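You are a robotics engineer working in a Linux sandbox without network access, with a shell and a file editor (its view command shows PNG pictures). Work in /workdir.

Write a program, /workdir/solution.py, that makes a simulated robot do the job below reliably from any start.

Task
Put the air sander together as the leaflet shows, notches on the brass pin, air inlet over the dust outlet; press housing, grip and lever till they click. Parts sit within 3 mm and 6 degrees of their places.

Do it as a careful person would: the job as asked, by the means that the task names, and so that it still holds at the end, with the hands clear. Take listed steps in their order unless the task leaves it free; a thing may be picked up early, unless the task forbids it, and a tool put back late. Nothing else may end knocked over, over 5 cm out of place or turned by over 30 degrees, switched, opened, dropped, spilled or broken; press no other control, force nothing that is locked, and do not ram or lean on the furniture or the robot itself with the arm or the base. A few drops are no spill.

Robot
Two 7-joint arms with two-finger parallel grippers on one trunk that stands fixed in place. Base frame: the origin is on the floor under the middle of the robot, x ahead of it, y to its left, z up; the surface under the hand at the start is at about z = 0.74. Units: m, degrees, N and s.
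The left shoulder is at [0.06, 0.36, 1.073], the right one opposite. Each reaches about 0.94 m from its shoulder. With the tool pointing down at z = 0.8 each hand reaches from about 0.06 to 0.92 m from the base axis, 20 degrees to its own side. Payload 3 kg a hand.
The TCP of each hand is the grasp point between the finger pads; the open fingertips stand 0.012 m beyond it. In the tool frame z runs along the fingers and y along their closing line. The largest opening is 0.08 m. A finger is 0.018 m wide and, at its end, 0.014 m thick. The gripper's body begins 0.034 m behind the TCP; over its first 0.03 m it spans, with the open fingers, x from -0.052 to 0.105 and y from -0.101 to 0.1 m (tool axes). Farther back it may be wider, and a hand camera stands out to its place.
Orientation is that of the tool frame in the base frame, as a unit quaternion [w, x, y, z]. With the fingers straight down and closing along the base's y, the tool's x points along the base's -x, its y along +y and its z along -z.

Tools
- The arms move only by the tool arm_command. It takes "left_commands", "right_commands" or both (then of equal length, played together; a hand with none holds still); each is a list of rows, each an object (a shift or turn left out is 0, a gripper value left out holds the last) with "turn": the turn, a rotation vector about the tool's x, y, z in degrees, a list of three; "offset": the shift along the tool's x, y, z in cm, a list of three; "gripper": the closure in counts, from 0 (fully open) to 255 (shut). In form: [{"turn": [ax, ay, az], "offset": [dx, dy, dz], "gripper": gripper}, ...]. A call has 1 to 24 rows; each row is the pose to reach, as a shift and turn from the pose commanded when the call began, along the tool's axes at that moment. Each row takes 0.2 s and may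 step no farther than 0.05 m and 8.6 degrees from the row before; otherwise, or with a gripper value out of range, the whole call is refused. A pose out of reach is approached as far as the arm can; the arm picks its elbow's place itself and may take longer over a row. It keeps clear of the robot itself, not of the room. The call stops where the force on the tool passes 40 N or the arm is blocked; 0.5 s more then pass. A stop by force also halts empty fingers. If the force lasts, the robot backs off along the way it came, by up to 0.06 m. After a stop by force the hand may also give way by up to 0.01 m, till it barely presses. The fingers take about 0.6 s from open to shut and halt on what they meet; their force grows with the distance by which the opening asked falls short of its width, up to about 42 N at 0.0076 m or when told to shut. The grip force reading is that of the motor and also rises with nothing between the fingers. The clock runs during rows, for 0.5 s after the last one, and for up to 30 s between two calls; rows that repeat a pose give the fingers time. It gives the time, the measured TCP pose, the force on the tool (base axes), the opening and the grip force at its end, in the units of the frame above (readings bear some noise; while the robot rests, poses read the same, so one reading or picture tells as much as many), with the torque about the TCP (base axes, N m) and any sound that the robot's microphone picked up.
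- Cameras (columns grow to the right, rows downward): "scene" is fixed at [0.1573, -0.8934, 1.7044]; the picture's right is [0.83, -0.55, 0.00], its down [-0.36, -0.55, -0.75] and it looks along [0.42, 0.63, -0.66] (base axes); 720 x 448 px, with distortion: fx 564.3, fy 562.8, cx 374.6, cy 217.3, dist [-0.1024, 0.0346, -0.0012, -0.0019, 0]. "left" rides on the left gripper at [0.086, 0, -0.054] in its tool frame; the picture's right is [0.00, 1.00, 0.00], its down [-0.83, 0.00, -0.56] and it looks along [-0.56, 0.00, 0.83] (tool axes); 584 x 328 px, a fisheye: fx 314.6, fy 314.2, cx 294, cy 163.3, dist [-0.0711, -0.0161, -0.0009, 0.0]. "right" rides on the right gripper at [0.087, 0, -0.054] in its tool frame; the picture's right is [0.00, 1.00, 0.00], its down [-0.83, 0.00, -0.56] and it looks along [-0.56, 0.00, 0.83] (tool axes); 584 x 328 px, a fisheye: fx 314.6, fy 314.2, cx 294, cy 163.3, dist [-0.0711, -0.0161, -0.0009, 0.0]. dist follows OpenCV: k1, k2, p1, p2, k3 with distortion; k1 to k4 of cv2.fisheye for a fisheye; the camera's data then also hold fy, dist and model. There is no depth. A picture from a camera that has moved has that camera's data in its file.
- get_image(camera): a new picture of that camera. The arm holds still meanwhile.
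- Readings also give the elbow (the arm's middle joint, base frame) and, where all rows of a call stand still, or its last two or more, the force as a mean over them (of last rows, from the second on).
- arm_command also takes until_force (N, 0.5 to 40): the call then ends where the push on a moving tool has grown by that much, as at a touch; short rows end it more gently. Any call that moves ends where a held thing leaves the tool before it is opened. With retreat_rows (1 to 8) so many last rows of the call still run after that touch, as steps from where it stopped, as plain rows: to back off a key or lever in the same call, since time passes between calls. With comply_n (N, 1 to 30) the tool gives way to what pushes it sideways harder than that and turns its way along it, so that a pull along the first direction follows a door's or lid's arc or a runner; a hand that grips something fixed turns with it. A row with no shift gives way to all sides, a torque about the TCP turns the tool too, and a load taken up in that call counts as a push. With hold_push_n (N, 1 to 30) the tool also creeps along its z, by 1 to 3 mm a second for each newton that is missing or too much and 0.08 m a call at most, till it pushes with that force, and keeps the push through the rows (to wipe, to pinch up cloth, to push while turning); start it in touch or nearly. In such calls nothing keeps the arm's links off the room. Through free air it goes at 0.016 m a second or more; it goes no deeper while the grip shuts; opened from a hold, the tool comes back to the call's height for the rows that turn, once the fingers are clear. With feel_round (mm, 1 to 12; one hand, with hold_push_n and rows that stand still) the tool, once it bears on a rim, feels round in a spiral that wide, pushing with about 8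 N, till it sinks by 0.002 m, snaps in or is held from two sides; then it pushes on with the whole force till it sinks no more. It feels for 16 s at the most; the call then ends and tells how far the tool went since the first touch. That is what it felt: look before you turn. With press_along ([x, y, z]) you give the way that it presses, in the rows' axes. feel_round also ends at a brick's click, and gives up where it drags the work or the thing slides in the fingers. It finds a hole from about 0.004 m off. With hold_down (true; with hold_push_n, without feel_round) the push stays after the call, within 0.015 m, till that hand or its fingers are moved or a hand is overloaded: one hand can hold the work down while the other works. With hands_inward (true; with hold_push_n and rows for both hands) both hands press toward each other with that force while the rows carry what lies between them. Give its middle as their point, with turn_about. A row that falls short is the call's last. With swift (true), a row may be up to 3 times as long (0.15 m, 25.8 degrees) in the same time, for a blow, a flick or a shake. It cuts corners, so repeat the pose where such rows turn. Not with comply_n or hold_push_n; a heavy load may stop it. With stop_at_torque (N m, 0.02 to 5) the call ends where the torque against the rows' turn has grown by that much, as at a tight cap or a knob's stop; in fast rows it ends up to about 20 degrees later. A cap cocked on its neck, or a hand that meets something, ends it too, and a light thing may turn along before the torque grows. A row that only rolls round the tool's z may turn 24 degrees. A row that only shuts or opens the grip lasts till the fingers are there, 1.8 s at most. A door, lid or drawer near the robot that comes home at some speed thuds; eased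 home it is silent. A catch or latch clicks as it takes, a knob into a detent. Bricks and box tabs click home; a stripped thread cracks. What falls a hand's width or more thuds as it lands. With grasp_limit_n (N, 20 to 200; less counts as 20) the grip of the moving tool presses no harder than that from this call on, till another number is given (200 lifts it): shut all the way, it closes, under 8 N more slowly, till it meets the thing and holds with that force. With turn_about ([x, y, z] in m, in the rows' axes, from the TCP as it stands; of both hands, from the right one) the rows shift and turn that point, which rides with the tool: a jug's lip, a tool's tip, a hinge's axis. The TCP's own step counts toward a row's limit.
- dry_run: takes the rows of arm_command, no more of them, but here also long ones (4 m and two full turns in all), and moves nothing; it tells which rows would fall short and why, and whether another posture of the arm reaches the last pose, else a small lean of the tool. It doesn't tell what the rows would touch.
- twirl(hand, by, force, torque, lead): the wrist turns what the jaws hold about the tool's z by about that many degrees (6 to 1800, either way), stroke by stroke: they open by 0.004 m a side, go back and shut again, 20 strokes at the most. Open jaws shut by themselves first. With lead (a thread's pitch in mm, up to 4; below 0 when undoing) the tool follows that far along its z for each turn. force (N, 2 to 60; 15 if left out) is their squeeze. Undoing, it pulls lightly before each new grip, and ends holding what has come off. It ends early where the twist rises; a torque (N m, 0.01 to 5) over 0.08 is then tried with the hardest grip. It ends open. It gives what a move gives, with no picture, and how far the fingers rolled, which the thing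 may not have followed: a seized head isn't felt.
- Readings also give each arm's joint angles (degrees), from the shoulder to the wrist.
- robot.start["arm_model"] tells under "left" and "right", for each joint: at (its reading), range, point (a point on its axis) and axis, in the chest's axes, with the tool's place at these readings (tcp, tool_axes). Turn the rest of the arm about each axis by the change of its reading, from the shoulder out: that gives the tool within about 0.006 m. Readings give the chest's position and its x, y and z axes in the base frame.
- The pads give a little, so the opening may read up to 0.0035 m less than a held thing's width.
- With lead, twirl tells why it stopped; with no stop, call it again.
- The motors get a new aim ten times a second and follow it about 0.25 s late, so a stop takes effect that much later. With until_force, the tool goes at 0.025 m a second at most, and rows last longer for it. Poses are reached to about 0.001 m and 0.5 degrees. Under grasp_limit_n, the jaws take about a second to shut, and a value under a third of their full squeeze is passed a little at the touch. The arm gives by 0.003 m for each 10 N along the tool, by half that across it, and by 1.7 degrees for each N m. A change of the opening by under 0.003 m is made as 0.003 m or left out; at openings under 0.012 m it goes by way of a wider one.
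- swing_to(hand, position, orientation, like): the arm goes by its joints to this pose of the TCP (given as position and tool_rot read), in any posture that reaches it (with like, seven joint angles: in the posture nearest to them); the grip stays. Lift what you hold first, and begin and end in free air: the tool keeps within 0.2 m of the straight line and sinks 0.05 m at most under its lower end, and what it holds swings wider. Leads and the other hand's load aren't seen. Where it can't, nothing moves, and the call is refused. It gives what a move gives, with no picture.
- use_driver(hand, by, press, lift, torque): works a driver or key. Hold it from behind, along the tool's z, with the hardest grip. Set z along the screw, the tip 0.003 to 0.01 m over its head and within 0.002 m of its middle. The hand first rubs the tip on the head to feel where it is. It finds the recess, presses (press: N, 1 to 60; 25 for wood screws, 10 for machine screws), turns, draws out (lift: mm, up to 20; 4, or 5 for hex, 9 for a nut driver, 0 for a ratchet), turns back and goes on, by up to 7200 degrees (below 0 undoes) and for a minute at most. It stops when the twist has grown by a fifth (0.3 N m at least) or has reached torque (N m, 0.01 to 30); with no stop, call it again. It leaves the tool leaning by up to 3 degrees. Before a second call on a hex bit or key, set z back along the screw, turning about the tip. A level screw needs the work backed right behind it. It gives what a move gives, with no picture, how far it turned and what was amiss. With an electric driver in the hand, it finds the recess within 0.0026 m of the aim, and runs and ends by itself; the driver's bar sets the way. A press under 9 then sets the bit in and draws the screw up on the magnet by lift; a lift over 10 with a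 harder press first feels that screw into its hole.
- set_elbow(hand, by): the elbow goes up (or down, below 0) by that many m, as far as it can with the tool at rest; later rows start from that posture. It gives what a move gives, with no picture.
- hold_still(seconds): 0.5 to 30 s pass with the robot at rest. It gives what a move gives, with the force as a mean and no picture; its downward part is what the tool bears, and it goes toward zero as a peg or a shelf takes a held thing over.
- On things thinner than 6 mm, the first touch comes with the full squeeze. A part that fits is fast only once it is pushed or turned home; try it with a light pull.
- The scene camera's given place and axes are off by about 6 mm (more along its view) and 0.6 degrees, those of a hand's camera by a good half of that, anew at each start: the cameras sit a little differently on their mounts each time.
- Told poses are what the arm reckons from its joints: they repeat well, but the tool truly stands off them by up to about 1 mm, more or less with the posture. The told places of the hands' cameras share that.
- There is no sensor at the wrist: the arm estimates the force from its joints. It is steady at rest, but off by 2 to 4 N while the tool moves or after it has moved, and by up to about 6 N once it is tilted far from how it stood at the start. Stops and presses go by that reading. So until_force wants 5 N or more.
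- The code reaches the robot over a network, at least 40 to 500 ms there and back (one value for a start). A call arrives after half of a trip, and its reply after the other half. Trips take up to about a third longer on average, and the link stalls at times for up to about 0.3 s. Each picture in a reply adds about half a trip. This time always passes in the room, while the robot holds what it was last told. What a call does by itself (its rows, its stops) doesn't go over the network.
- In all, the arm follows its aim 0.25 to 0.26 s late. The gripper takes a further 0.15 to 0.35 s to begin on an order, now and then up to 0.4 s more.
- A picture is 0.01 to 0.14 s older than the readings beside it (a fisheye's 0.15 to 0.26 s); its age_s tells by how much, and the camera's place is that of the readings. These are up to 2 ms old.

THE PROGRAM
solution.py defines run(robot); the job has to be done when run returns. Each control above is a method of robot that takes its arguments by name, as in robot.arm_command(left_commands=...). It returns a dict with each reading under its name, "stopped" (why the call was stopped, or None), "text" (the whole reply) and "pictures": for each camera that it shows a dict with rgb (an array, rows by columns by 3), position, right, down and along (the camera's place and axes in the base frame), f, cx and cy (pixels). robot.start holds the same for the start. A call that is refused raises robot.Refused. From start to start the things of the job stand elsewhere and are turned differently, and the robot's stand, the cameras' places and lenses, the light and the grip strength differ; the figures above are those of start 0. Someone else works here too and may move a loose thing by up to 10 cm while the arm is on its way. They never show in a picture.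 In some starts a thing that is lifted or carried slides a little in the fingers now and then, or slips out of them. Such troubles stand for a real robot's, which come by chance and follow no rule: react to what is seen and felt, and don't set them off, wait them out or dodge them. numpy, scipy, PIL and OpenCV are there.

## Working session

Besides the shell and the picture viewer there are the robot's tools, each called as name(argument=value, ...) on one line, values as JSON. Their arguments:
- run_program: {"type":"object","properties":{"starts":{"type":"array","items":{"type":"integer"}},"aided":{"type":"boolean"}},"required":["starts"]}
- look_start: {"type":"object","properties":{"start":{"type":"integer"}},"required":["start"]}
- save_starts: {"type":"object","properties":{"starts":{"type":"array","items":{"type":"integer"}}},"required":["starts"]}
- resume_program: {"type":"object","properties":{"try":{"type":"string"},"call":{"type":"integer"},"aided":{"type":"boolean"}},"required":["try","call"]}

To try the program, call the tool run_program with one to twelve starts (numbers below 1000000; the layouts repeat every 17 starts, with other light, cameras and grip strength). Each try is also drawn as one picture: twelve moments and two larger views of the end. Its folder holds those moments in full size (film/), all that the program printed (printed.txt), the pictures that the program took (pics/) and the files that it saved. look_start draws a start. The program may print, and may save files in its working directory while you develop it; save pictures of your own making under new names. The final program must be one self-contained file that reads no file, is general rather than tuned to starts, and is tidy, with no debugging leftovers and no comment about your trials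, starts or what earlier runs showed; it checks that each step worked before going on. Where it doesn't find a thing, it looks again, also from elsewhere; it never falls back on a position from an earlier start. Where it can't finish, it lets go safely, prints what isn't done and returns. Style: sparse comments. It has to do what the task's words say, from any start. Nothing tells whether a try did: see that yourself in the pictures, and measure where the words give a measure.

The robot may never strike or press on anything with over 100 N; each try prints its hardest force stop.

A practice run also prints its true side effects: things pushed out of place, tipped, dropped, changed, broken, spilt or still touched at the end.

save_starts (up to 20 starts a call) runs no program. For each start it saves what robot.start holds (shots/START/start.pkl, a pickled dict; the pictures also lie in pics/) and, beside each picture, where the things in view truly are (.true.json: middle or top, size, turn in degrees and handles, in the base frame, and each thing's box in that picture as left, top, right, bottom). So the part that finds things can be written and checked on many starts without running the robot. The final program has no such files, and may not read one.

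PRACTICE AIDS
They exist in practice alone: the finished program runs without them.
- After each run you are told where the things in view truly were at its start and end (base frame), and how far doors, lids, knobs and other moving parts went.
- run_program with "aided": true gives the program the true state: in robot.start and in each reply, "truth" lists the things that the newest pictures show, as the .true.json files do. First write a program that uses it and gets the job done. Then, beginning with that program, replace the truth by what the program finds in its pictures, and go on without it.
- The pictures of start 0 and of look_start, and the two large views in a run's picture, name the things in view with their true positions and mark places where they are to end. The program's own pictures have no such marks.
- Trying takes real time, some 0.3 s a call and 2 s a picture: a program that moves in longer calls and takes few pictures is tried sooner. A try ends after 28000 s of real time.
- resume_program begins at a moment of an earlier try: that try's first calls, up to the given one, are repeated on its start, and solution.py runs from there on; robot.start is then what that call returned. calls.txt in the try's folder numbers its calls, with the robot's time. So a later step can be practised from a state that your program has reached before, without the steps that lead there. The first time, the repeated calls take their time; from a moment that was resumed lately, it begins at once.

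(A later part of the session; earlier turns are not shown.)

```bash
cd /workdir/dev; cat m5_arm.py m6_plan.py
```

```text
# ---------------------------------------------------------------- the arms

SHOULDERS = {'left': np.array([0.06, 0.36, 1.073]), 'right': np.array([0.06, -0.36, 1.073])}
RESTS = {'left': shift(0.35, 0.5, 1.05), 'right': shift(0.35, -0.5, 1.05)}
LONGEST_REACH = 0.712
WIDEST_TWIST = 150.0


def wrist_from_shoulder(side, pose):
    return place_of(pose) + 0.207 * pose[:3, 2] - SHOULDERS[side]


def stretch(side, pose):
    wrist = wrist_from_shoulder(side, pose)
    along = wrist @ pose[:3, 2]
    return math.hypot(along, np.linalg.norm(wrist - along * pose[:3, 2]) - 0.088)


def easy_yaw(side, pose):
    """The heading at which the last joint is in the middle of its range."""
    wrist = wrist_from_shoulder(side, pose)
    return math.degrees(math.atan2(wrist[1], wrist[0])) + (45 if side == 'right' else -45)


def twist(side, pose):
    return wrap(heading(pose) - easy_yaw(side, pose))


def reaches(side, pose):
    return stretch(side, pose) <= LONGEST_REACH and abs(twist(side, pose)) <= WIDEST_TWIST


def elbow_up(side, pose):
    """Joint angles near this pose with the elbow above the line from shoulder to wrist."""
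    upper, fore = 0.3266, 0.3928
    wrist = wrist_from_shoulder(side, pose)
    azimuth = math.atan2(wrist[1], wrist[0])
    outward = -math.asin(pose[:2, 2] @ unit(wrist[:2]))
    out = math.hypot(*wrist[:2]) - 0.088 * math.cos(outward)
    up = wrist[2] - 0.088 * math.sin(outward)
    bend = math.acos(np.clip((out ** 2 + up ** 2 - upper ** 2 - fore ** 2) / (2 * upper * fore), -1, 1))
    rise = math.atan2(out, up) - math.atan2(fore * math.sin(bend), upper + fore * math.cos(bend))
    shoulder, elbow = math.degrees(rise) - 14.6, math.degrees(bend) + 26.8
    mirror = 1 if side == 'right' else -1
    return [mirror * math.degrees(azimuth), shoulder, 0.0, elbow, 0.0,
            180 - shoulder - elbow - math.degrees(outward), float(-mirror * twist(side, pose) - 45)]


def raised(pose, mm):
    return shift(z=mm * MM) @ pose


class Arm:
    def __init__(self, robot, side):
        self.robot = robot
        self.side = side
        self.mounting = np.zeros(6)
        self.height_error = 0.0
        self.read(robot.start)
        self.aim = self.pose
        self.clicked = False
        self.load = None
        self.snags = []

    @property
    def parked(self):
        return apart(self.aim, RESTS[self.side]) < 10 * MM

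    def strain(self, pose):
        """A cost that is zero for easy poses and infinite out of reach; poses that gave trouble cost more."""
        if not reaches(self.side, pose) or pose[1, 3] * (1 if self.side == 'right' else -1) > 0.22:
            return math.inf
        snags = sum(apart(pose, snag) < 20 * MM and angle_between(pose, snag) < 12 for snag in self.snags)
        return (twist(self.side, pose) / 100) ** 4 + (max(0, stretch(self.side, pose) - 0.62) / 0.06) ** 2 + 3 * snags

    def read(self, reply):
        w, x, y, z = reply[self.side + '_tool_rot']
        position = np.array(reply[self.side + '_position']) - self.height_error * UP
        self.pose = frame(Rotation.from_quat([x, y, z, w]).as_matrix(), position) @ DOWN
        self.opening = reply[self.side + '_opening']

    def took(self, reply, target):
        """Takes in the reply to a move; tells whether it ran to its end."""
        self.read(reply)
        self.aim = self.pose if reply['stopped'] else target
        self.clicked |= bool(re.search(r'heard:.*(snap|click)', reply['text']))
        if self.load and ('left the tool' in str(reply['stopped']) or self.opening / MM < 0.9 * self.load.width - 0.8):
            kind, self.load = self.load.kind, None
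            raise Dropped(kind, place_of(self.pose))
        return not reply['stopped']

    def set_height_error(self, error):
        self.height_error += error
        self.pose, self.aim = raised(self.pose, -error / MM), raised(self.aim, -error / MM)

    def send(self, poses, opening=None, **options):
        """Runs one call through these hand poses."""
        rows = []
        for pose in poses:
            step = DOWN @ inverse(self.aim) @ pose @ DOWN
            rows.append({'offset': (100 * place_of(step)).tolist(),
                         'turn': Rotation.from_matrix(step[:3, :3]).as_rotvec(degrees=True).tolist()})
            if opening is not None:
                rows[-1]['gripper'] = int(round(255 * (1 - np.clip(opening / 80, 0, 1))))
        return self.took(self.robot.arm_command(**{self.side + '_commands': rows}, **options), poses[-1])

    def line(self, target, step):
        """Poses from the present aim to the target; the wrist turns the way its range allows."""
        ends = (self.aim, target)
        yaws = [easy_yaw(self.side, pose) + twist(self.side, pose) for pose in ends]
        tilts = [Rotation.from_matrix((pose @ turn(-yaw))[:3, :3]).as_rotvec() for pose, yaw in zip(ends, yaws)]
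        way = place_of(target) - place_of(self.aim)
        swing = abs(yaws[1] - yaws[0]) + math.degrees(np.linalg.norm(tilts[1] - tilts[0]))
        count = max(1, math.ceil(np.linalg.norm(way) / (step * MM) - 1e-6), math.ceil(swing / 8))
        return [nudge([*(place_of(self.aim) + u * way), *(tilts[0] + u * (tilts[1] - tilts[0]))])
                @ turn(yaws[0] + u * (yaws[1] - yaws[0])) for u in np.arange(1, count + 1) / count]

    def glide(self, target, step=40.0, opening=None, **options):
        poses = self.line(target, step) + [target]
        return all(self.send(poses[k:k + 24], opening, **options) for k in range(0, len(poses), 24))

    def move(self, target, step=40.0, opening=None):
        """A move through free air, in rows of at most step mm."""
        for _ in range(2):
            if not self.glide(target, step, opening):
                raise Trouble(f'the {self.side} arm was stopped on its way')
            if np.linalg.norm(place_of(self.pose) - place_of(target)) < 1.5 * MM and angle_between(self.pose, target) < 1:
                return
            self.aim = self.pose
        if np.linalg.norm(place_of(self.pose) - place_of(target)) > 4 * MM or angle_between(self.pose, target) > 3:
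            raise Trouble(f'the {self.side} arm fell short')

    def swing(self, target):
        """Goes to the target in short joint moves, which keep the elbow up."""
        poses = self.line(target, 10)
        hops = math.ceil(np.linalg.norm(place_of(target) - place_of(self.aim)) / 0.16 + 1e-6)
        for hop in range(1, hops + 1):
            pose = poses[max(0, round(hop * len(poses) / hops) - 1)]
            x, y, z, w = Rotation.from_matrix((pose @ DOWN)[:3, :3]).as_quat().tolist()
            try:
                reply = self.robot.swing_to(hand=self.side, position=(place_of(pose) + self.height_error * UP).tolist(),
                                            orientation=[w, x, y, z], like=elbow_up(self.side, pose))
            except self.robot.Refused:
                self.move(pose, 25)
                continue
            if not self.took(reply, pose):
                raise Trouble(f'the {self.side} arm was stopped on its way')

    def home_in(self, target, tolerance=(0.25, 0.25), tries=8):
        """Comes down onto the target until the joints' friction leaves the hand close enough to it."""
        offset = np.zeros(3)
        for attempt in range(tries):
            aim = shift(*offset) @ target
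            steps = ((1.5, 6), (0, 6), (0, 4), (0, 2), (0, 0), (0, 0))
            if not self.send([aim @ shift(side * MM, side * MM, up * MM) for side, up in steps]):
                raise Trouble(f'the {self.side} arm was stopped on its way')
            miss = place_of(self.pose) - place_of(target)
            slack = 1 + max(0, attempt - 2) * 0.25
            if np.all(np.abs(miss @ target[:3, :2]) < slack * np.array(tolerance) * MM):
                break
            offset -= np.clip(miss, -3 * MM, 3 * MM) * (0.9 if attempt == 0 else 0.5)

    def lower(self, target, step=1.5, force=7.0, axis=UP):
        """Goes down along the axis to the target's depth, or till it touches; gives the mm left."""
        self.glide(shift(*axis * (axis @ place_of(target - self.aim))) @ self.aim, step, until_force=force)
        return float(axis @ place_of(self.pose - target)) / MM

    def set_opening(self, mm):
        self.send([self.aim] * 2, mm)

    def look(self):
        picture = self.robot.get_image(camera=self.side)['pictures'][self.side]
        return View(picture, place_of(self.pose), self.opening, self.mounting)


# ---------------------------------------------------------------- choosing grips

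CRUISE = TABLE + 0.2

# Height of the TCP on the part, and the opening that is read while it is held (mm).
Hold = namedtuple('Hold', 'height width')
HOLDS = {
    'plate': Hold(15.5, 46.8), 'rotor': Hold(24, 32.9), 'cylinder': Hold(24, 47.4), 'vane': Hold(29.5, 2.1),
    'bearing': Hold(14.5, 22.4), 'housing': Hold(48, 57.2), 'grip': Hold(15, 54.5), 'lever': Hold(24.5, 20.5),
}

# A part's seat in the base's frame, and how far above it (mm) the part first engages, is let go,
# and may still stand once it is on.
Step = namedtuple('Step', 'name kind seat entry release proud')
STEPS = [
    Step('lower end plate', 'plate', shift(z=40 * MM), 57, 10.5, 2.5),
    Step('rotor', 'rotor', shift(z=50 * MM), 47, -1, 2.5),
    Step('cylinder', 'cylinder', shift(-0.2 * MM, 0, 50 * MM), 35.5, -1, 2.5),
    *(Step(f'vane {k + 1}', 'vane', turn(yaw) @ shift(radius * MM, 0, 50 * MM), 25.5, release, 19)
      for k, (yaw, radius, release) in enumerate(zip(SLOT_YAWS, (13, 13, 13, 12.5, 12.5), (11, 11, 11, 19, 19)))),
    Step('upper end plate', 'plate', shift(z=76 * MM), 21, -1, 2.5),
    Step('bearing', 'bearing', shift(z=86 * MM), 11, -1, 9.5),
    Step('housing', 'housing', shift(z=40 * MM), 46, 3, 7),
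    Step('palm grip', 'grip', shift(z=93 * MM), 12, -1, 9),
    Step('lever', 'lever', shift(49.3 * MM, 0, 100.5 * MM), 7.5, -1, 4.5),
]
PRESSED = ('bearing', 'housing', 'grip', 'lever')
CARRIERS = {'vane': 'rotor', 'grip': 'housing', 'lever': 'housing'}

# pick: the hand in the frame of the lying part; held: the part in the hand's frame; width and opening:
# the fingers' gap on the part and on the way to it (mm); twirl: the part's turn on its seat.
Grip = namedtuple('Grip', 'cost pick held width opening twirl', defaults=(0,))


def plain_grip(cost, hand, width, twirl=0):
    return Grip(cost, hand, inverse(hand), width, min(80.0, width + (26 if width < 5 or width > 50 else 21)), twirl)


def has_fallen(pose):
    return lean(pose) > 45


def clearance(pose, opening, points, pinched=None):
    """The gap in mm between these points and the hand with all that is above it.

    For a pinch of the given width the fingers need no gap, and what lies between them doesn't count.
    """
    x, y, z = carry(inverse(pose), points).T / MM
    near = (np.abs(x) < 200) & (np.abs(y) < 200)
    if not near.any():
        return 60.0
    x, y, z, inner = x[near], np.abs(y[near]), z[near], opening / 2
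    boxes = ((-10, 10, inner + 16, -12), (-11, 11, inner + 21, 8), (-12, 12, inner + 36, 15),
             (-105, 52, 101, 34), (-120, 65, 105, 64))
    beyond = np.array([[np.maximum(back - x, x - front), y - side, bottom - z] for back, front, side, bottom in boxes])
    gaps = np.linalg.norm(np.maximum(beyond, 0), axis=1) + np.minimum(beyond.max(1), 0)
    if pinched is not None:
        gaps[:3][(gaps[:3] > -1.5) | (y < pinched / 2 + 1)] = 60
    return float(min(60, gaps.min()))


def scrapes(pose, opening):
    """Whether the hand would meet the bench, or leans too far to take anything off it."""
    palm, tips = block((-105, 52), (-101, 101), (34,)), block((-8, 8), (-opening / 2 - 12, opening / 2 + 12), (-12,))
    return (lean(pose) > 40 or carry(pose, palm)[:, 2].min() < TABLE + 12 * MM
            or carry(pose, tips)[:, 2].min() < TABLE - MM)


def crowding(gap):
    return math.inf if gap < 2 else (max(0, 22 - gap) / 8) ** 2


def grips_to_fit(step, pocketed=False):
    """Ways to take a part so that it can go straight to its seat."""
    kind, (height, width) = step.kind, HOLDS[step.kind]
    up = shift(z=height * MM)
    if kind == 'vane':
        # The fingers sit outward of the vane's middle to clear the shaft. A leaning hand tips the vane upright in it.
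        pivot = shift(z=4.5 * MM)
        for flip, tip, twirl in itertools.product((0, 180), (0, 4, -4) if pocketed else (0, 4, -4, 8, -8), (0, 180)):
            hand = shift(3 * MM if twirl == 0 else -3 * MM) @ up
            grip = plain_grip((tip / 4) ** 2 + (twirl == 0), hand, width, twirl)
            yield grip._replace(pick=turn(flip) @ pivot @ turn(0, 0, tip) @ inverse(pivot) @ hand)
        return
    if kind == 'lever':
        hands = [(2 * (yaw == 0), shift(-4 * MM) @ up @ turn(yaw)) for yaw in (0, 180)]
    else:
        widest = {'plate': 60, 'cylinder': 60, 'housing': 40}.get(kind, 90)
        hands = [((abs(wrap(yaw, 180)) / 40) ** 2 * (widest < 90), up @ turn(yaw))
                 for yaw in range(0, 360, 10) if abs(wrap(yaw, 180)) <= widest]
    twirls = {'rotor': SLOT_YAWS, 'bearing': range(0, 360, 45), 'grip': range(0, 360, 45)}.get(kind, (0,))
    for (cost, hand), twirl in itertools.product(hands, twirls):
        # The fingers have to pass beside the pin and the lever's socket.
        if kind not in ('rotor', 'grip') or abs(wrap(twirl + heading(hand), 180)) < 45:
            yield plain_grip(cost, hand, width, twirl)


def vane_pinches(to_pass=False):
    """Ways to pinch a vane however it lies; to pass it on, its upper end has to stick out away from the camera."""
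    middle = middle_of('vane')
    flips = [middle @ turn(*angles) @ inverse(middle) for angles in ((0,), (180,), (0, 180), (0, 0, 180))]
    for order in itertools.permutations(range(3)):
        x, _, z = np.eye(3)[list(order)]
        length, width, depth = np.array([4.9, 1.4, 12.5])[list(order)]
        tips = middle @ frame(np.stack([x, np.cross(z, x), z], 1)) @ shift(z=max(1.5 * (depth > 2) - depth, depth - 8) * MM)
        stances = [(side * (length + back), 0, 1 + back / 3) for side in (-1, 1) for back in (0, 3)]
        stances += [(0, pitch, abs(pitch) / 7) for pitch in (0, 14, -14, 28, -28)]
        if to_pass:
            stances = stances[:2] if order[0] == 2 else []
        for (along, pitch, cost), flip in itertools.product(stances, flips):
            touch = tips @ shift(np.clip(along, 4 - length, length - 4) * MM * (order[0] == 2))
            hand = (tips @ shift(along * MM, 0, 3 * abs(math.sin(math.radians(pitch))) * MM) @ turn(0, pitch)
                    @ shift(-6 * np.sign(pitch) * MM, 0, 12 * MM))
            # Closing fingers turn a lying vane into line with them.
            for yaw in (0, 20, -20) if order[0] == 2 and not pitch else (0,):
                yield Grip(cost + abs(yaw) / 8 + (order[1] == 2), flip @ touch @ turn(yaw) @ inverse(touch) @ hand,
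                           inverse(hand), 2 * width - 0.7, 2 * width + 10)


def stand_pinches():
    """Ways to pinch one of the stand's pocket blocks by its ends."""
    for x, yaw, pitch in itertools.product(POCKET_XS[:3], (90, -90), (0, 10, -10, 20, -20)):
        hand = shift(x * MM, 0, (7.5 + 9 * abs(math.sin(math.radians(pitch)))) * MM) @ turn(yaw, pitch) @ shift(z=12 * MM)
        yield Grip(abs(x) / 8 + abs(pitch) / 7, hand, inverse(hand), 18.3, 26)


def grips_to_shift(kind, pose):
    """Ways to take a part only to put it down elsewhere; the hand may lean."""
    height, width = HOLDS[kind]
    if kind == 'vane':
        yield from vane_pinches()
    elif has_fallen(pose):
        yield from grips_to_right(kind, pose)
    else:
        yaws = {'lever': (0, 180), 'housing': (0, 20, -20, 40, -40, 180, 160, -160, 140, -140)}.get(kind, range(0, 360, 10))
        for yaw, pitch, back in itertools.product(yaws, (0, 10, -10, 20, -20, 30, -30), (4, 24) if kind == 'lever' else (0,)):
            low = max(height, 2.5 + 12 * math.cos(math.radians(pitch)) + 9 * abs(math.sin(math.radians(pitch))))
            yield plain_grip(abs(pitch) / 5, shift(-back * MM, 0, low * MM) @ turn(yaw, pitch), width)
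        for yaw in (90, -90) if kind == 'lever' else ():
            yield plain_grip(4, inverse(RESTING[kind]) @ shift(-29 * MM, 0, 13.5 * MM) @ turn(yaw), 70)


def grips_to_right(kind, pose):
    """Ways to take a part that lies on its side so that it can be set upright."""
    for sign in (1,) if kind == 'housing' else (1, -1):
        point = carry(pose, UP * (12 if sign > 0 else HEIGHTS[kind] - 12) * MM)
        yaw = math.degrees(math.atan2(-sign * pose[1, 2], -sign * pose[0, 2]))
        grip = plain_grip(0, inverse(pose) @ shift(*point) @ turn(yaw, -20) @ shift(z=8 * MM), HOLDS[kind].width)
        yield grip if sign > 0 else grip._replace(held=grip.held @ turned_over(kind))


def setting_down(kind, held):
    """A held part's pose as it is set down: a vane as it lay, other parts upright or as near as the hand can lean."""
    if kind != 'vane' and not has_fallen(held):
        return RESTING.get(kind, np.eye(4))
    pose = frame(np.round(held[:3, :3]) if kind == 'vane' else (turn(0, 45) @ held)[:3, :3])
    return shift(z=-lowest(kind, pose)) @ pose
```

```bash
cd /workdir/dev; sed -n 1,400p m7_job.py
```

```text
# ---------------------------------------------------------------- the bench and the hands on it

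class Thing:
    """A loose part; the pose of one that is only suspected tells no more than its place."""

    def __init__(self, kind, pose, suspected=False, staged=False):
        self.kind = kind
        self.pose = pose
        self.suspected = suspected
        self.staged = staged
        self.put_off = 0

    @property
    def middle(self):
        return self.pose @ middle_of(self.kind)

    @property
    def askew(self):
        return askew(self.kind, self.pose)


class Load:
    """A part in the fingers."""

    def __init__(self, kind, held, grip):
        self.kind = kind
        self.held = self.first_held = held
        self.width = grip.width
        self.opening = grip.opening
        self.steady = True
        self.marks = moved(held, vane_tip_edges(carry(inverse(held), place_of(MOUNT)))) if kind == 'vane' else None

    def learn(self, view):
        """Notes how the part looks in the fingers while it still rests where it was taken."""
        pose, share = fit(EDGES[self.kind], view.hand @ self.held, [view], (1.5, 1.5, 0, 0, 0, 2), (4, 3, 2))
        if share > 0.6:
            self.held = self.first_held = inverse(view.hand) @ pose
        self.marks = learn_edges(view, partial(held_edges, self.kind), self.held)

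    def follow(self, view):
        """Measures how the part has slid in the fingers since then."""
        sigma = {'vane': (1.5, 0.5, 0, 0, 0, 0), 'lever': (2, 0.2, 2, 0, 3, 0)}.get(self.kind, (2, 0.2, 2, 0.3, 2, 3))
        slide, share = fit(lambda eye: self.marks, self.held @ inverse(self.first_held), [view], sigma,
                           (11, 6, 4, 3, 2, 2), held=True)
        self.steady = share > 0.45 and np.linalg.norm(place_of(slide)) < 4 * MM and lean(slide) < 3.5
        if share > (0.8 if self.kind == 'vane' else 0.4):
            self.held = slide @ self.first_held
            if self.kind == 'vane' and abs(slide[0, 3]) > 1.8 * MM:
                raise Trouble('the vane has slid in the fingers')

    def solids(self, hand):
        return solids_of(self.kind, hand @ self.held)


class Bench:
    """Knows where everything is, and moves the hands about to look."""

    def __init__(self, robot):
        self.arms = [Arm(robot, side) for side in HANDS]
        self.loose = []
        self.base = None
        self.stack = []
        self.stand = None
        self.furniture = np.zeros((0, 3))
        self.spots = np.zeros((0, 2))
        self.surveys = 0
        self.duds = []

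    def stack_solids(self):
        return [solid for kind, seat in self.stack for solid in solids_of(kind, self.base @ seat)]

    def sander_solids(self):
        return [] if self.base is None else solids_of('base', self.base) + self.stack_solids()

    def loose_solids(self, without=()):
        return [solid for thing in self.loose if thing not in without for solid in solids_of(thing.kind, thing.pose)]

    def posts(self, level):
        """The shaft and the pin above a height in mm."""
        return [carry(self.base, np.maximum(post, (-1, -1, level * MM))) for post in (SHAFT, PIN)]

    def obstacles(self, without=()):
        stand = [] if self.stand is None else solids_of('stand', self.stand)
        return np.vstack([self.furniture, *stand, *self.sander_solids(), *self.loose_solids(without)])

    def lookalikes(self, kind, without=()):
        """Solids that cover whatever might be taken for a part of this kind."""
        solids = self.loose_solids(without)
        if kind == 'vane':
            return solids + [carry(self.base @ seat, block((-6, 6), (-1.5, 1.5), (22, 25)))
                             for other, seat in self.stack if other == kind]
        if COLOURS[kind] in ('red', 'teal'):
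            return solids
        return solids + self.sander_solids()[0 if kind in ('grip', 'cylinder') else 2:]

    def missing(self, kind):
        return COUNTS[kind] - sum(thing.kind == kind for thing in self.loose) - sum(entry[0] == kind for entry in self.stack)

    def on_sander(self, pose):
        return self.base is not None and apart(pose, self.base) < 60 * MM

    def on_stand(self, thing):
        return self.stand is not None and np.all(np.abs((inverse(self.stand) @ thing.middle)[:2, 3]) < (101 * MM, 23.5 * MM))

    def pockets(self):
        return [] if self.stand is None else [self.stand @ pocket for pocket in POCKETS]

    def pocket_of(self, thing):
        upright = thing.kind == 'vane' and not thing.askew
        return next((pocket for pocket in self.pockets() if upright and apart(pocket, thing.pose) < 5 * MM), None)

    def park(self, arm):
        if not arm.parked:
            self.cross(arm, RESTS[arm.side])

    def cross(self, arm, target):
        """Lifts the hand to cruising height and takes it over to the target, round the leaflet."""
        if arm.aim[2, 3] < CRUISE - MM:
            if arm.aim[2, 3] < TABLE + 0.08:
                arm.move(arm.aim @ shift(z=40 * MM), 15)
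            arm.move(raised(arm.aim, (CRUISE - arm.aim[2, 3]) / MM))
        target = raised(target, max(0.0, CRUISE - target[2, 3]) / MM)
        if min(clearance(pose, 80, self.furniture) for pose in arm.line(target, 30)) < 20:
            nearest = min(arm.aim[0, 3], target[0, 3], 0.72) - 0.1
            for end in (arm.aim, target):
                arm.swing(shift(nearest - end[0, 3]) @ end)
        arm.swing(target)

    def travel(self, arm, target, opening=None):
        for other in self.arms:
            if other is not arm:
                self.park(other)
        try:
            if apart(arm.aim, target) > 12 * MM or angle_between(arm.aim, target) > 12:
                self.cross(arm, target)
            arm.move(target, 10 if target[2, 3] < min(CRUISE, arm.aim[2, 3]) else 25, opening)
        except Dropped:
            raise
        except Trouble:
            arm.snags.append(target)
            raise

    def views_of(self, place, height, arms=None, tried=None):
        """Takes pictures of a place from about this height, each from another side; yields (arm, view)."""
        tried = [] if tried is None else tried
        while True:
            points, best = self.obstacles(), (math.inf,)
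            for arm, yaw, back in itertools.product(arms or self.arms, range(0, 360, 30), (0, 50, 100)):
                ahead = 0.68 * (height + 54) - 86 + back
                pose = shift(*place) @ turn(yaw) @ shift(-ahead * MM, 0, height * MM)
                cost = arm.strain(pose) + back / 25 + abs(wrap(yaw)) / 90 + 2 * arm.parked
                if cost < best[0] and all(angle_between(pose, old) > 50 for old in tried):
                    cost += crowding(clearance(pose, 80, points) - 10) + 4 * self.screened(place, pose)
                    best = min(best, (cost, arm, pose), key=lambda entry: entry[0])
            if best[0] == math.inf:
                return
            _, arm, pose = best
            tried.append(pose)
            self.travel(arm, pose, None if arm.load else 80)
            yield arm, arm.look()

    def screened(self, place, hand):
        """Whether the sander stands between the hand's camera and a place beside it."""
        if self.base is None or apart(shift(*place), self.base) < 30 * MM:
            return False
        x, y, z = carry(inverse(self.base), np.linspace(place, place_of(hand @ MOUNT), 30)).T / MM
        return bool(np.any((np.hypot(x, y) < 45) & (z > 25) & (z < 110)))

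    def survey(self):
        """Looks over the whole bench and notes where everything is; each time from slightly other places."""
        views, again = [], self.surveys
        self.surveys += 1
        for arm, spots in zip(self.arms[::-1], (((0.62, -0.28), (0.38, -0.25)),
                                                ((0.38, 0.28), (0.38, 0.0), (0.62, 0.0), (0.62, 0.3)))):
            for x, y in spots:
                self.travel(arm, shift(x - 0.04 * math.sin(again), y + 0.06 * math.sin(2 * again), TABLE + 0.3), 80)
                views.append(arm.look())
        found = merge([sighting for view in views for sighting in detect(view)])
        bases = [pose for kind, pose, _ in found if kind == 'base']
        if bases and (self.base is None or apart(bases[0], self.base) > 10 * MM):
            self.base = bases[0]
        self.loose = []
        for kind, pose, trust in found:
            if kind != 'base' and self.missing(kind) > 0 and trust > 0.25 and not self.on_sander(pose) and not self.dud(pose):
                self.loose.append(Thing(kind, pose))
        for view in sorted(views, key=lambda view: -find_stand(view)[1]):
            self.update_stand(view)
        self.map_bench(views)
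        for view in views:
            self.suspect(view)
        return views

    def map_bench(self, views):
        self.furniture, self.spots = furniture(views, self.sander_solids() + self.loose_solids())

    def dud(self, pose):
        return sum(apart(pose, dud) < 15 * MM for dud in self.duds) > 1

    def suspect(self, view):
        """Notes patches of colour that may be missing parts which lie in some odd way."""
        tall = self.furniture[self.furniture[:, 2] > TABLE + 20 * MM]
        for kind, hint in HINTS.items():
            for xy in plan_of(view, self.lookalikes(kind)).peaks(hint) if self.missing(kind) > 0 else ():
                spot = shift(*xy, TABLE + hint[0][3] * MM)
                behind = np.any((np.abs(tall[:, 1] - xy[1]) < 8 * MM) & (tall[:, 0] < xy[0]))
                if self.missing(kind) > 0 and not behind and not self.dud(spot):
                    self.loose.append(Thing(kind, spot @ turn(0, 0, 90) @ inverse(middle_of(kind)), suspected=True))

    def move_stand(self, pose):
        for thing in filter(self.on_stand, self.loose):
            thing.pose = pose @ inverse(self.stand) @ thing.pose
        self.stand = pose

    def update_stand(self, view):
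        """Brings the stand's pose up to date with a view, and notes the vanes that it shows in the pockets."""
        pose, trust = find_stand(view, self.stand, self.sander_solids())
        if pose is None:
            return
        if self.stand is None or trust > 0.6 or apart(pose, self.stand) > 15 * MM:
            self.move_stand(pose)
        for pocket in POCKETS:
            vane = Thing('vane', self.stand @ pocket)
            known = any(apart(thing.middle, vane.pose) < 8 * MM for thing in self.loose)
            if not known and self.missing('vane') > 0 and pocket_fill(view, pose @ pocket) > 0.7 and not self.dud(vane.pose):
                self.loose.append(vane)

    def update(self, view):
        """Brings the places of the loose things up to date with a view."""
        self.update_stand(view)
        for kind, pose, trust in merge(detect(view)):
            if kind == 'base':
                if apart(pose, self.base) > 8 * MM and trust > 0.3:
                    self.base = pose
                continue
            if trust < 0.3 or self.on_sander(pose) or self.dud(pose):
                continue
            known = sorted((thing for thing in self.loose if thing.kind == kind), key=lambda thing: apart(thing.pose, pose))
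            if known and not known[0].suspected and apart(known[0].pose, pose) < 8 * MM:
                continue
            gone = [thing for thing in known if thing.suspected or apart(thing.pose, pose) < 0.15 and self.vacated(view, thing)]
            if self.missing(kind) > 0 and not gone:
                self.loose.append(Thing(kind, pose))
            elif gone or (COUNTS[kind] == 1 and known and trust > 0.6):
                thing = (gone or known)[0]
                thing.pose, thing.suspected = pose, False

    def vacated(self, view, thing):
        hidden = self.sander_solids() + self.loose_solids([other for other in self.loose if other.kind == thing.kind])
        pixels = view.project(carry(thing.pose, ring(1, HEIGHTS[thing.kind])))
        return (not thing.askew and in_mask(view.unhidden(hidden, view.clear), pixels).all()
                and settle(thing.kind, thing.pose, view)[1] < 0.45)

    def search(self, kind, place):
        """Looks round a place from higher up for a part that has gone missing there."""
        for _, view in itertools.islice(self.views_of(np.array([*place[:2], TABLE]), 290), 2):
            self.update(view)
            self.suspect(view)
            if self.missing(kind) <= 0:
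                return

    def confirm(self, thing, view):
        """Refines the pose of a part that rests in the usual way, a vane in its pocket; tells whether it does."""
        pocket = self.pocket_of(thing)
        if thing.suspected or thing.askew or (thing.kind == 'vane' and pocket is None):
            return False
        pose, share = settle(thing.kind, thing.pose if pocket is None else pocket, view, 6 if pocket is None else 4, True)
        if share < 0.7 or (pocket is not None and not pocket_fill(view, pocket) > 0.6):
            return False
        thing.pose = pose
        return True

    def relocate(self, thing, views):
        """Finds from two views how a part lies; tells whether it is there."""
        kind = thing.kind
        others = [other for other in self.loose if other is not thing]
        for pocket in self.pockets() if kind == 'vane' else ():
            if (apart(pocket, thing.middle) < 30 * MM and all(apart(pocket, other.middle) > 8 * MM for other in others)
                    and all(pocket_fill(view, pocket) > 0.8 and settle(kind, pocket, view)[1] > 0.7 for view in views)):
                thing.pose, thing.suspected = pocket, False
                return True
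        pose, share = locate(kind, place_of(thing.middle), views, self.lookalikes(kind, (thing,)))
        if share < 0.7:
            return False
        if kind in ('vane', 'rotor', 'cylinder') and pose[2, 2] < 0:
            pose = pose @ turned_over(kind)
        gap = (lowest(kind, pose) - TABLE) / MM - 6 * self.on_stand(Thing(kind, pose))
        if gap > 70 and not self.on_sander(pose):
            return False
        thing.pose, thing.suspected = raised(pose, -gap if abs(gap) < 4 else 0), False
        return True

    def inspect(self, thing):
        """Looks closely at a part till its pose is certain; tells whether it is there."""
        kind, middle, views = thing.kind, thing.middle, []
        for _, view in itertools.islice(self.views_of(np.array([*middle[:2, 3], TABLE]), 115 + HEIGHTS[kind]), 3):
            views.append(view)
            self.update(view)
            if apart(thing.middle, middle) > 45 * MM:
                return self.inspect(thing)
            usual = self.confirm(thing, view)
            if not usual and len(views) > 1:
                if not self.relocate(thing, views[-2:]):
                    if self.vacated(view, thing):
                        break
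                elif kind == 'vane' or thing.askew:
                    return True
                else:
                    usual = self.confirm(thing, view)
            if usual and (kind not in ('plate', 'cylinder') or find_notch(view, thing.pose, HEIGHTS[kind])[1] > 0.15):
                return True
        self.loose.remove(thing)
        self.duds.append(middle)
        self.search(kind, place_of(middle))
        return False

    def find(self, kind):
        """A part of this kind with its pose made certain; one that has strayed comes first."""
        surveys = self.surveys
        for _ in range(12):
            choices = [thing for thing in self.loose if thing.kind == kind]
            if choices:
                thing = min(choices, key=lambda thing: (thing.put_off, not thing.staged, self.pocket_of(thing) is not None,
                                                        thing.pose[0, 3] - 0.2 * thing.pose[1, 3]))
                if self.inspect(thing):
                    return thing
            elif self.surveys < surveys + 2:
                self.survey()
        raise Missing(f'no {kind} can be found')

    def calibrate(self, arm):
        """Finds how the camera sits on the hand, and the bench's height, from views all round the base."""
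        views, poses = [], []
        middle = shift(*place_of(self.base)) @ turn(easy_yaw(arm.side, raised(self.base, 130)))
        for yaw, ahead, up, pitch in ((0, 0, 210, 0), (-120, 0, 135, 0), (-60, 0, 135, 0), (-40, -40, 150, -25),
                                      (0, 0, 135, 0), (40, 30, 150, 20), (60, -40, 150, -25), (120, 0, 135, 0)):
            pose = middle @ turn(yaw) @ shift(ahead * MM, 0, up * MM) @ turn(0, pitch)
            if reaches(arm.side, pose) and clearance(pose, 80, self.obstacles()) > 15:
                if views:
                    arm.swing(pose)
                self.travel(arm, pose)
                views.append(arm.look())
                guess = sweep(views[-1], bare_base_edges, self.base, 12, step=2)
                found, share = fit(bare_base_edges, guess, views[-1:], (5, 5, 5, 1, 1, 0))
                if share < 0.5:
                    raise Trouble('the base is not where it was')
                poses.append(found)
        if len(views) < 4:
            raise Trouble('there is no room to look at the base')
        yaws = range(0, 360, 3)
        yaw = yaws[np.argmax([sum(contrast(view, pointer_edges, pose @ turn(yaw))[0] for view, pose in zip(views, poses))
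                              for yaw in yaws])]
        base, share = calibrate_camera(views, [pose @ turn(yaw) for pose in poses], self.base @ turn(yaw))
        if share < 0.7:
            arm.mounting[:] = 0
            raise Trouble('the views of the base do not agree')
        arm.set_height_error(base[2, 3] - TABLE)
        self.base = on_table('base', base[:2, 3], heading(base))

    def locate_base(self, view, hidden=()):
        """Refines the base's pose from a view; tells whether it is about where it was thought to be."""
        hidden = [*hidden, *self.stack_solids()]
        for span in (0, 9):
            guess = sweep(view, base_edges, self.base, span, step=1.5, hidden=hidden)
            pose, share = fit(base_edges, guess, [view], (3, 3, 0, 0, 0, 1), (6, 3, 2), hidden)
            if share > 0.7:
                self.base = pose
                return True
        return False

    def find_base(self, arm):
        """Looks for the base from above and from several sides, after it has moved."""
        for _, view in self.views_of(place_of(self.base), 250, [arm]):
            hidden = arm.load.solids(view.hand) if arm.load else []
            for _, pose, _ in merge(detect(view, ('base',), hidden))[:1]:
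                self.base = pose
                if self.locate_base(view, hidden) and contrast(view, outlet_edges, self.base, hidden=hidden)[0] > 0.6:
                    return
        raise Trouble('the base cannot be found')


# ---------------------------------------------------------------- the job

class Job(Bench):
    def __init__(self, robot):
        super().__init__(robot)
        self.brought = False
        self.last_seen = None
        self.drawn = 0.0

    def best_grip(self, thing, grips, step=None, without=(), margin=0):
        """The easiest of these grips, as (arm, grip), or None; with a step, the seat has to be in reach too."""
        points = self.obstacles((thing, *without))
        snug = thing.kind in ('vane', 'stand') or thing.askew
        if self.on_sander(thing.pose) and not snug:
            points = np.vstack([self.furniture, carry(self.base, SHAFT[48:])])
        points = points[np.linalg.norm(points[:, :2] - thing.pose[:2, 3], axis=1) < 0.26]
        gaps, least, best = {}, math.inf, None
        for grip, arm in itertools.product(grips, self.arms):
```

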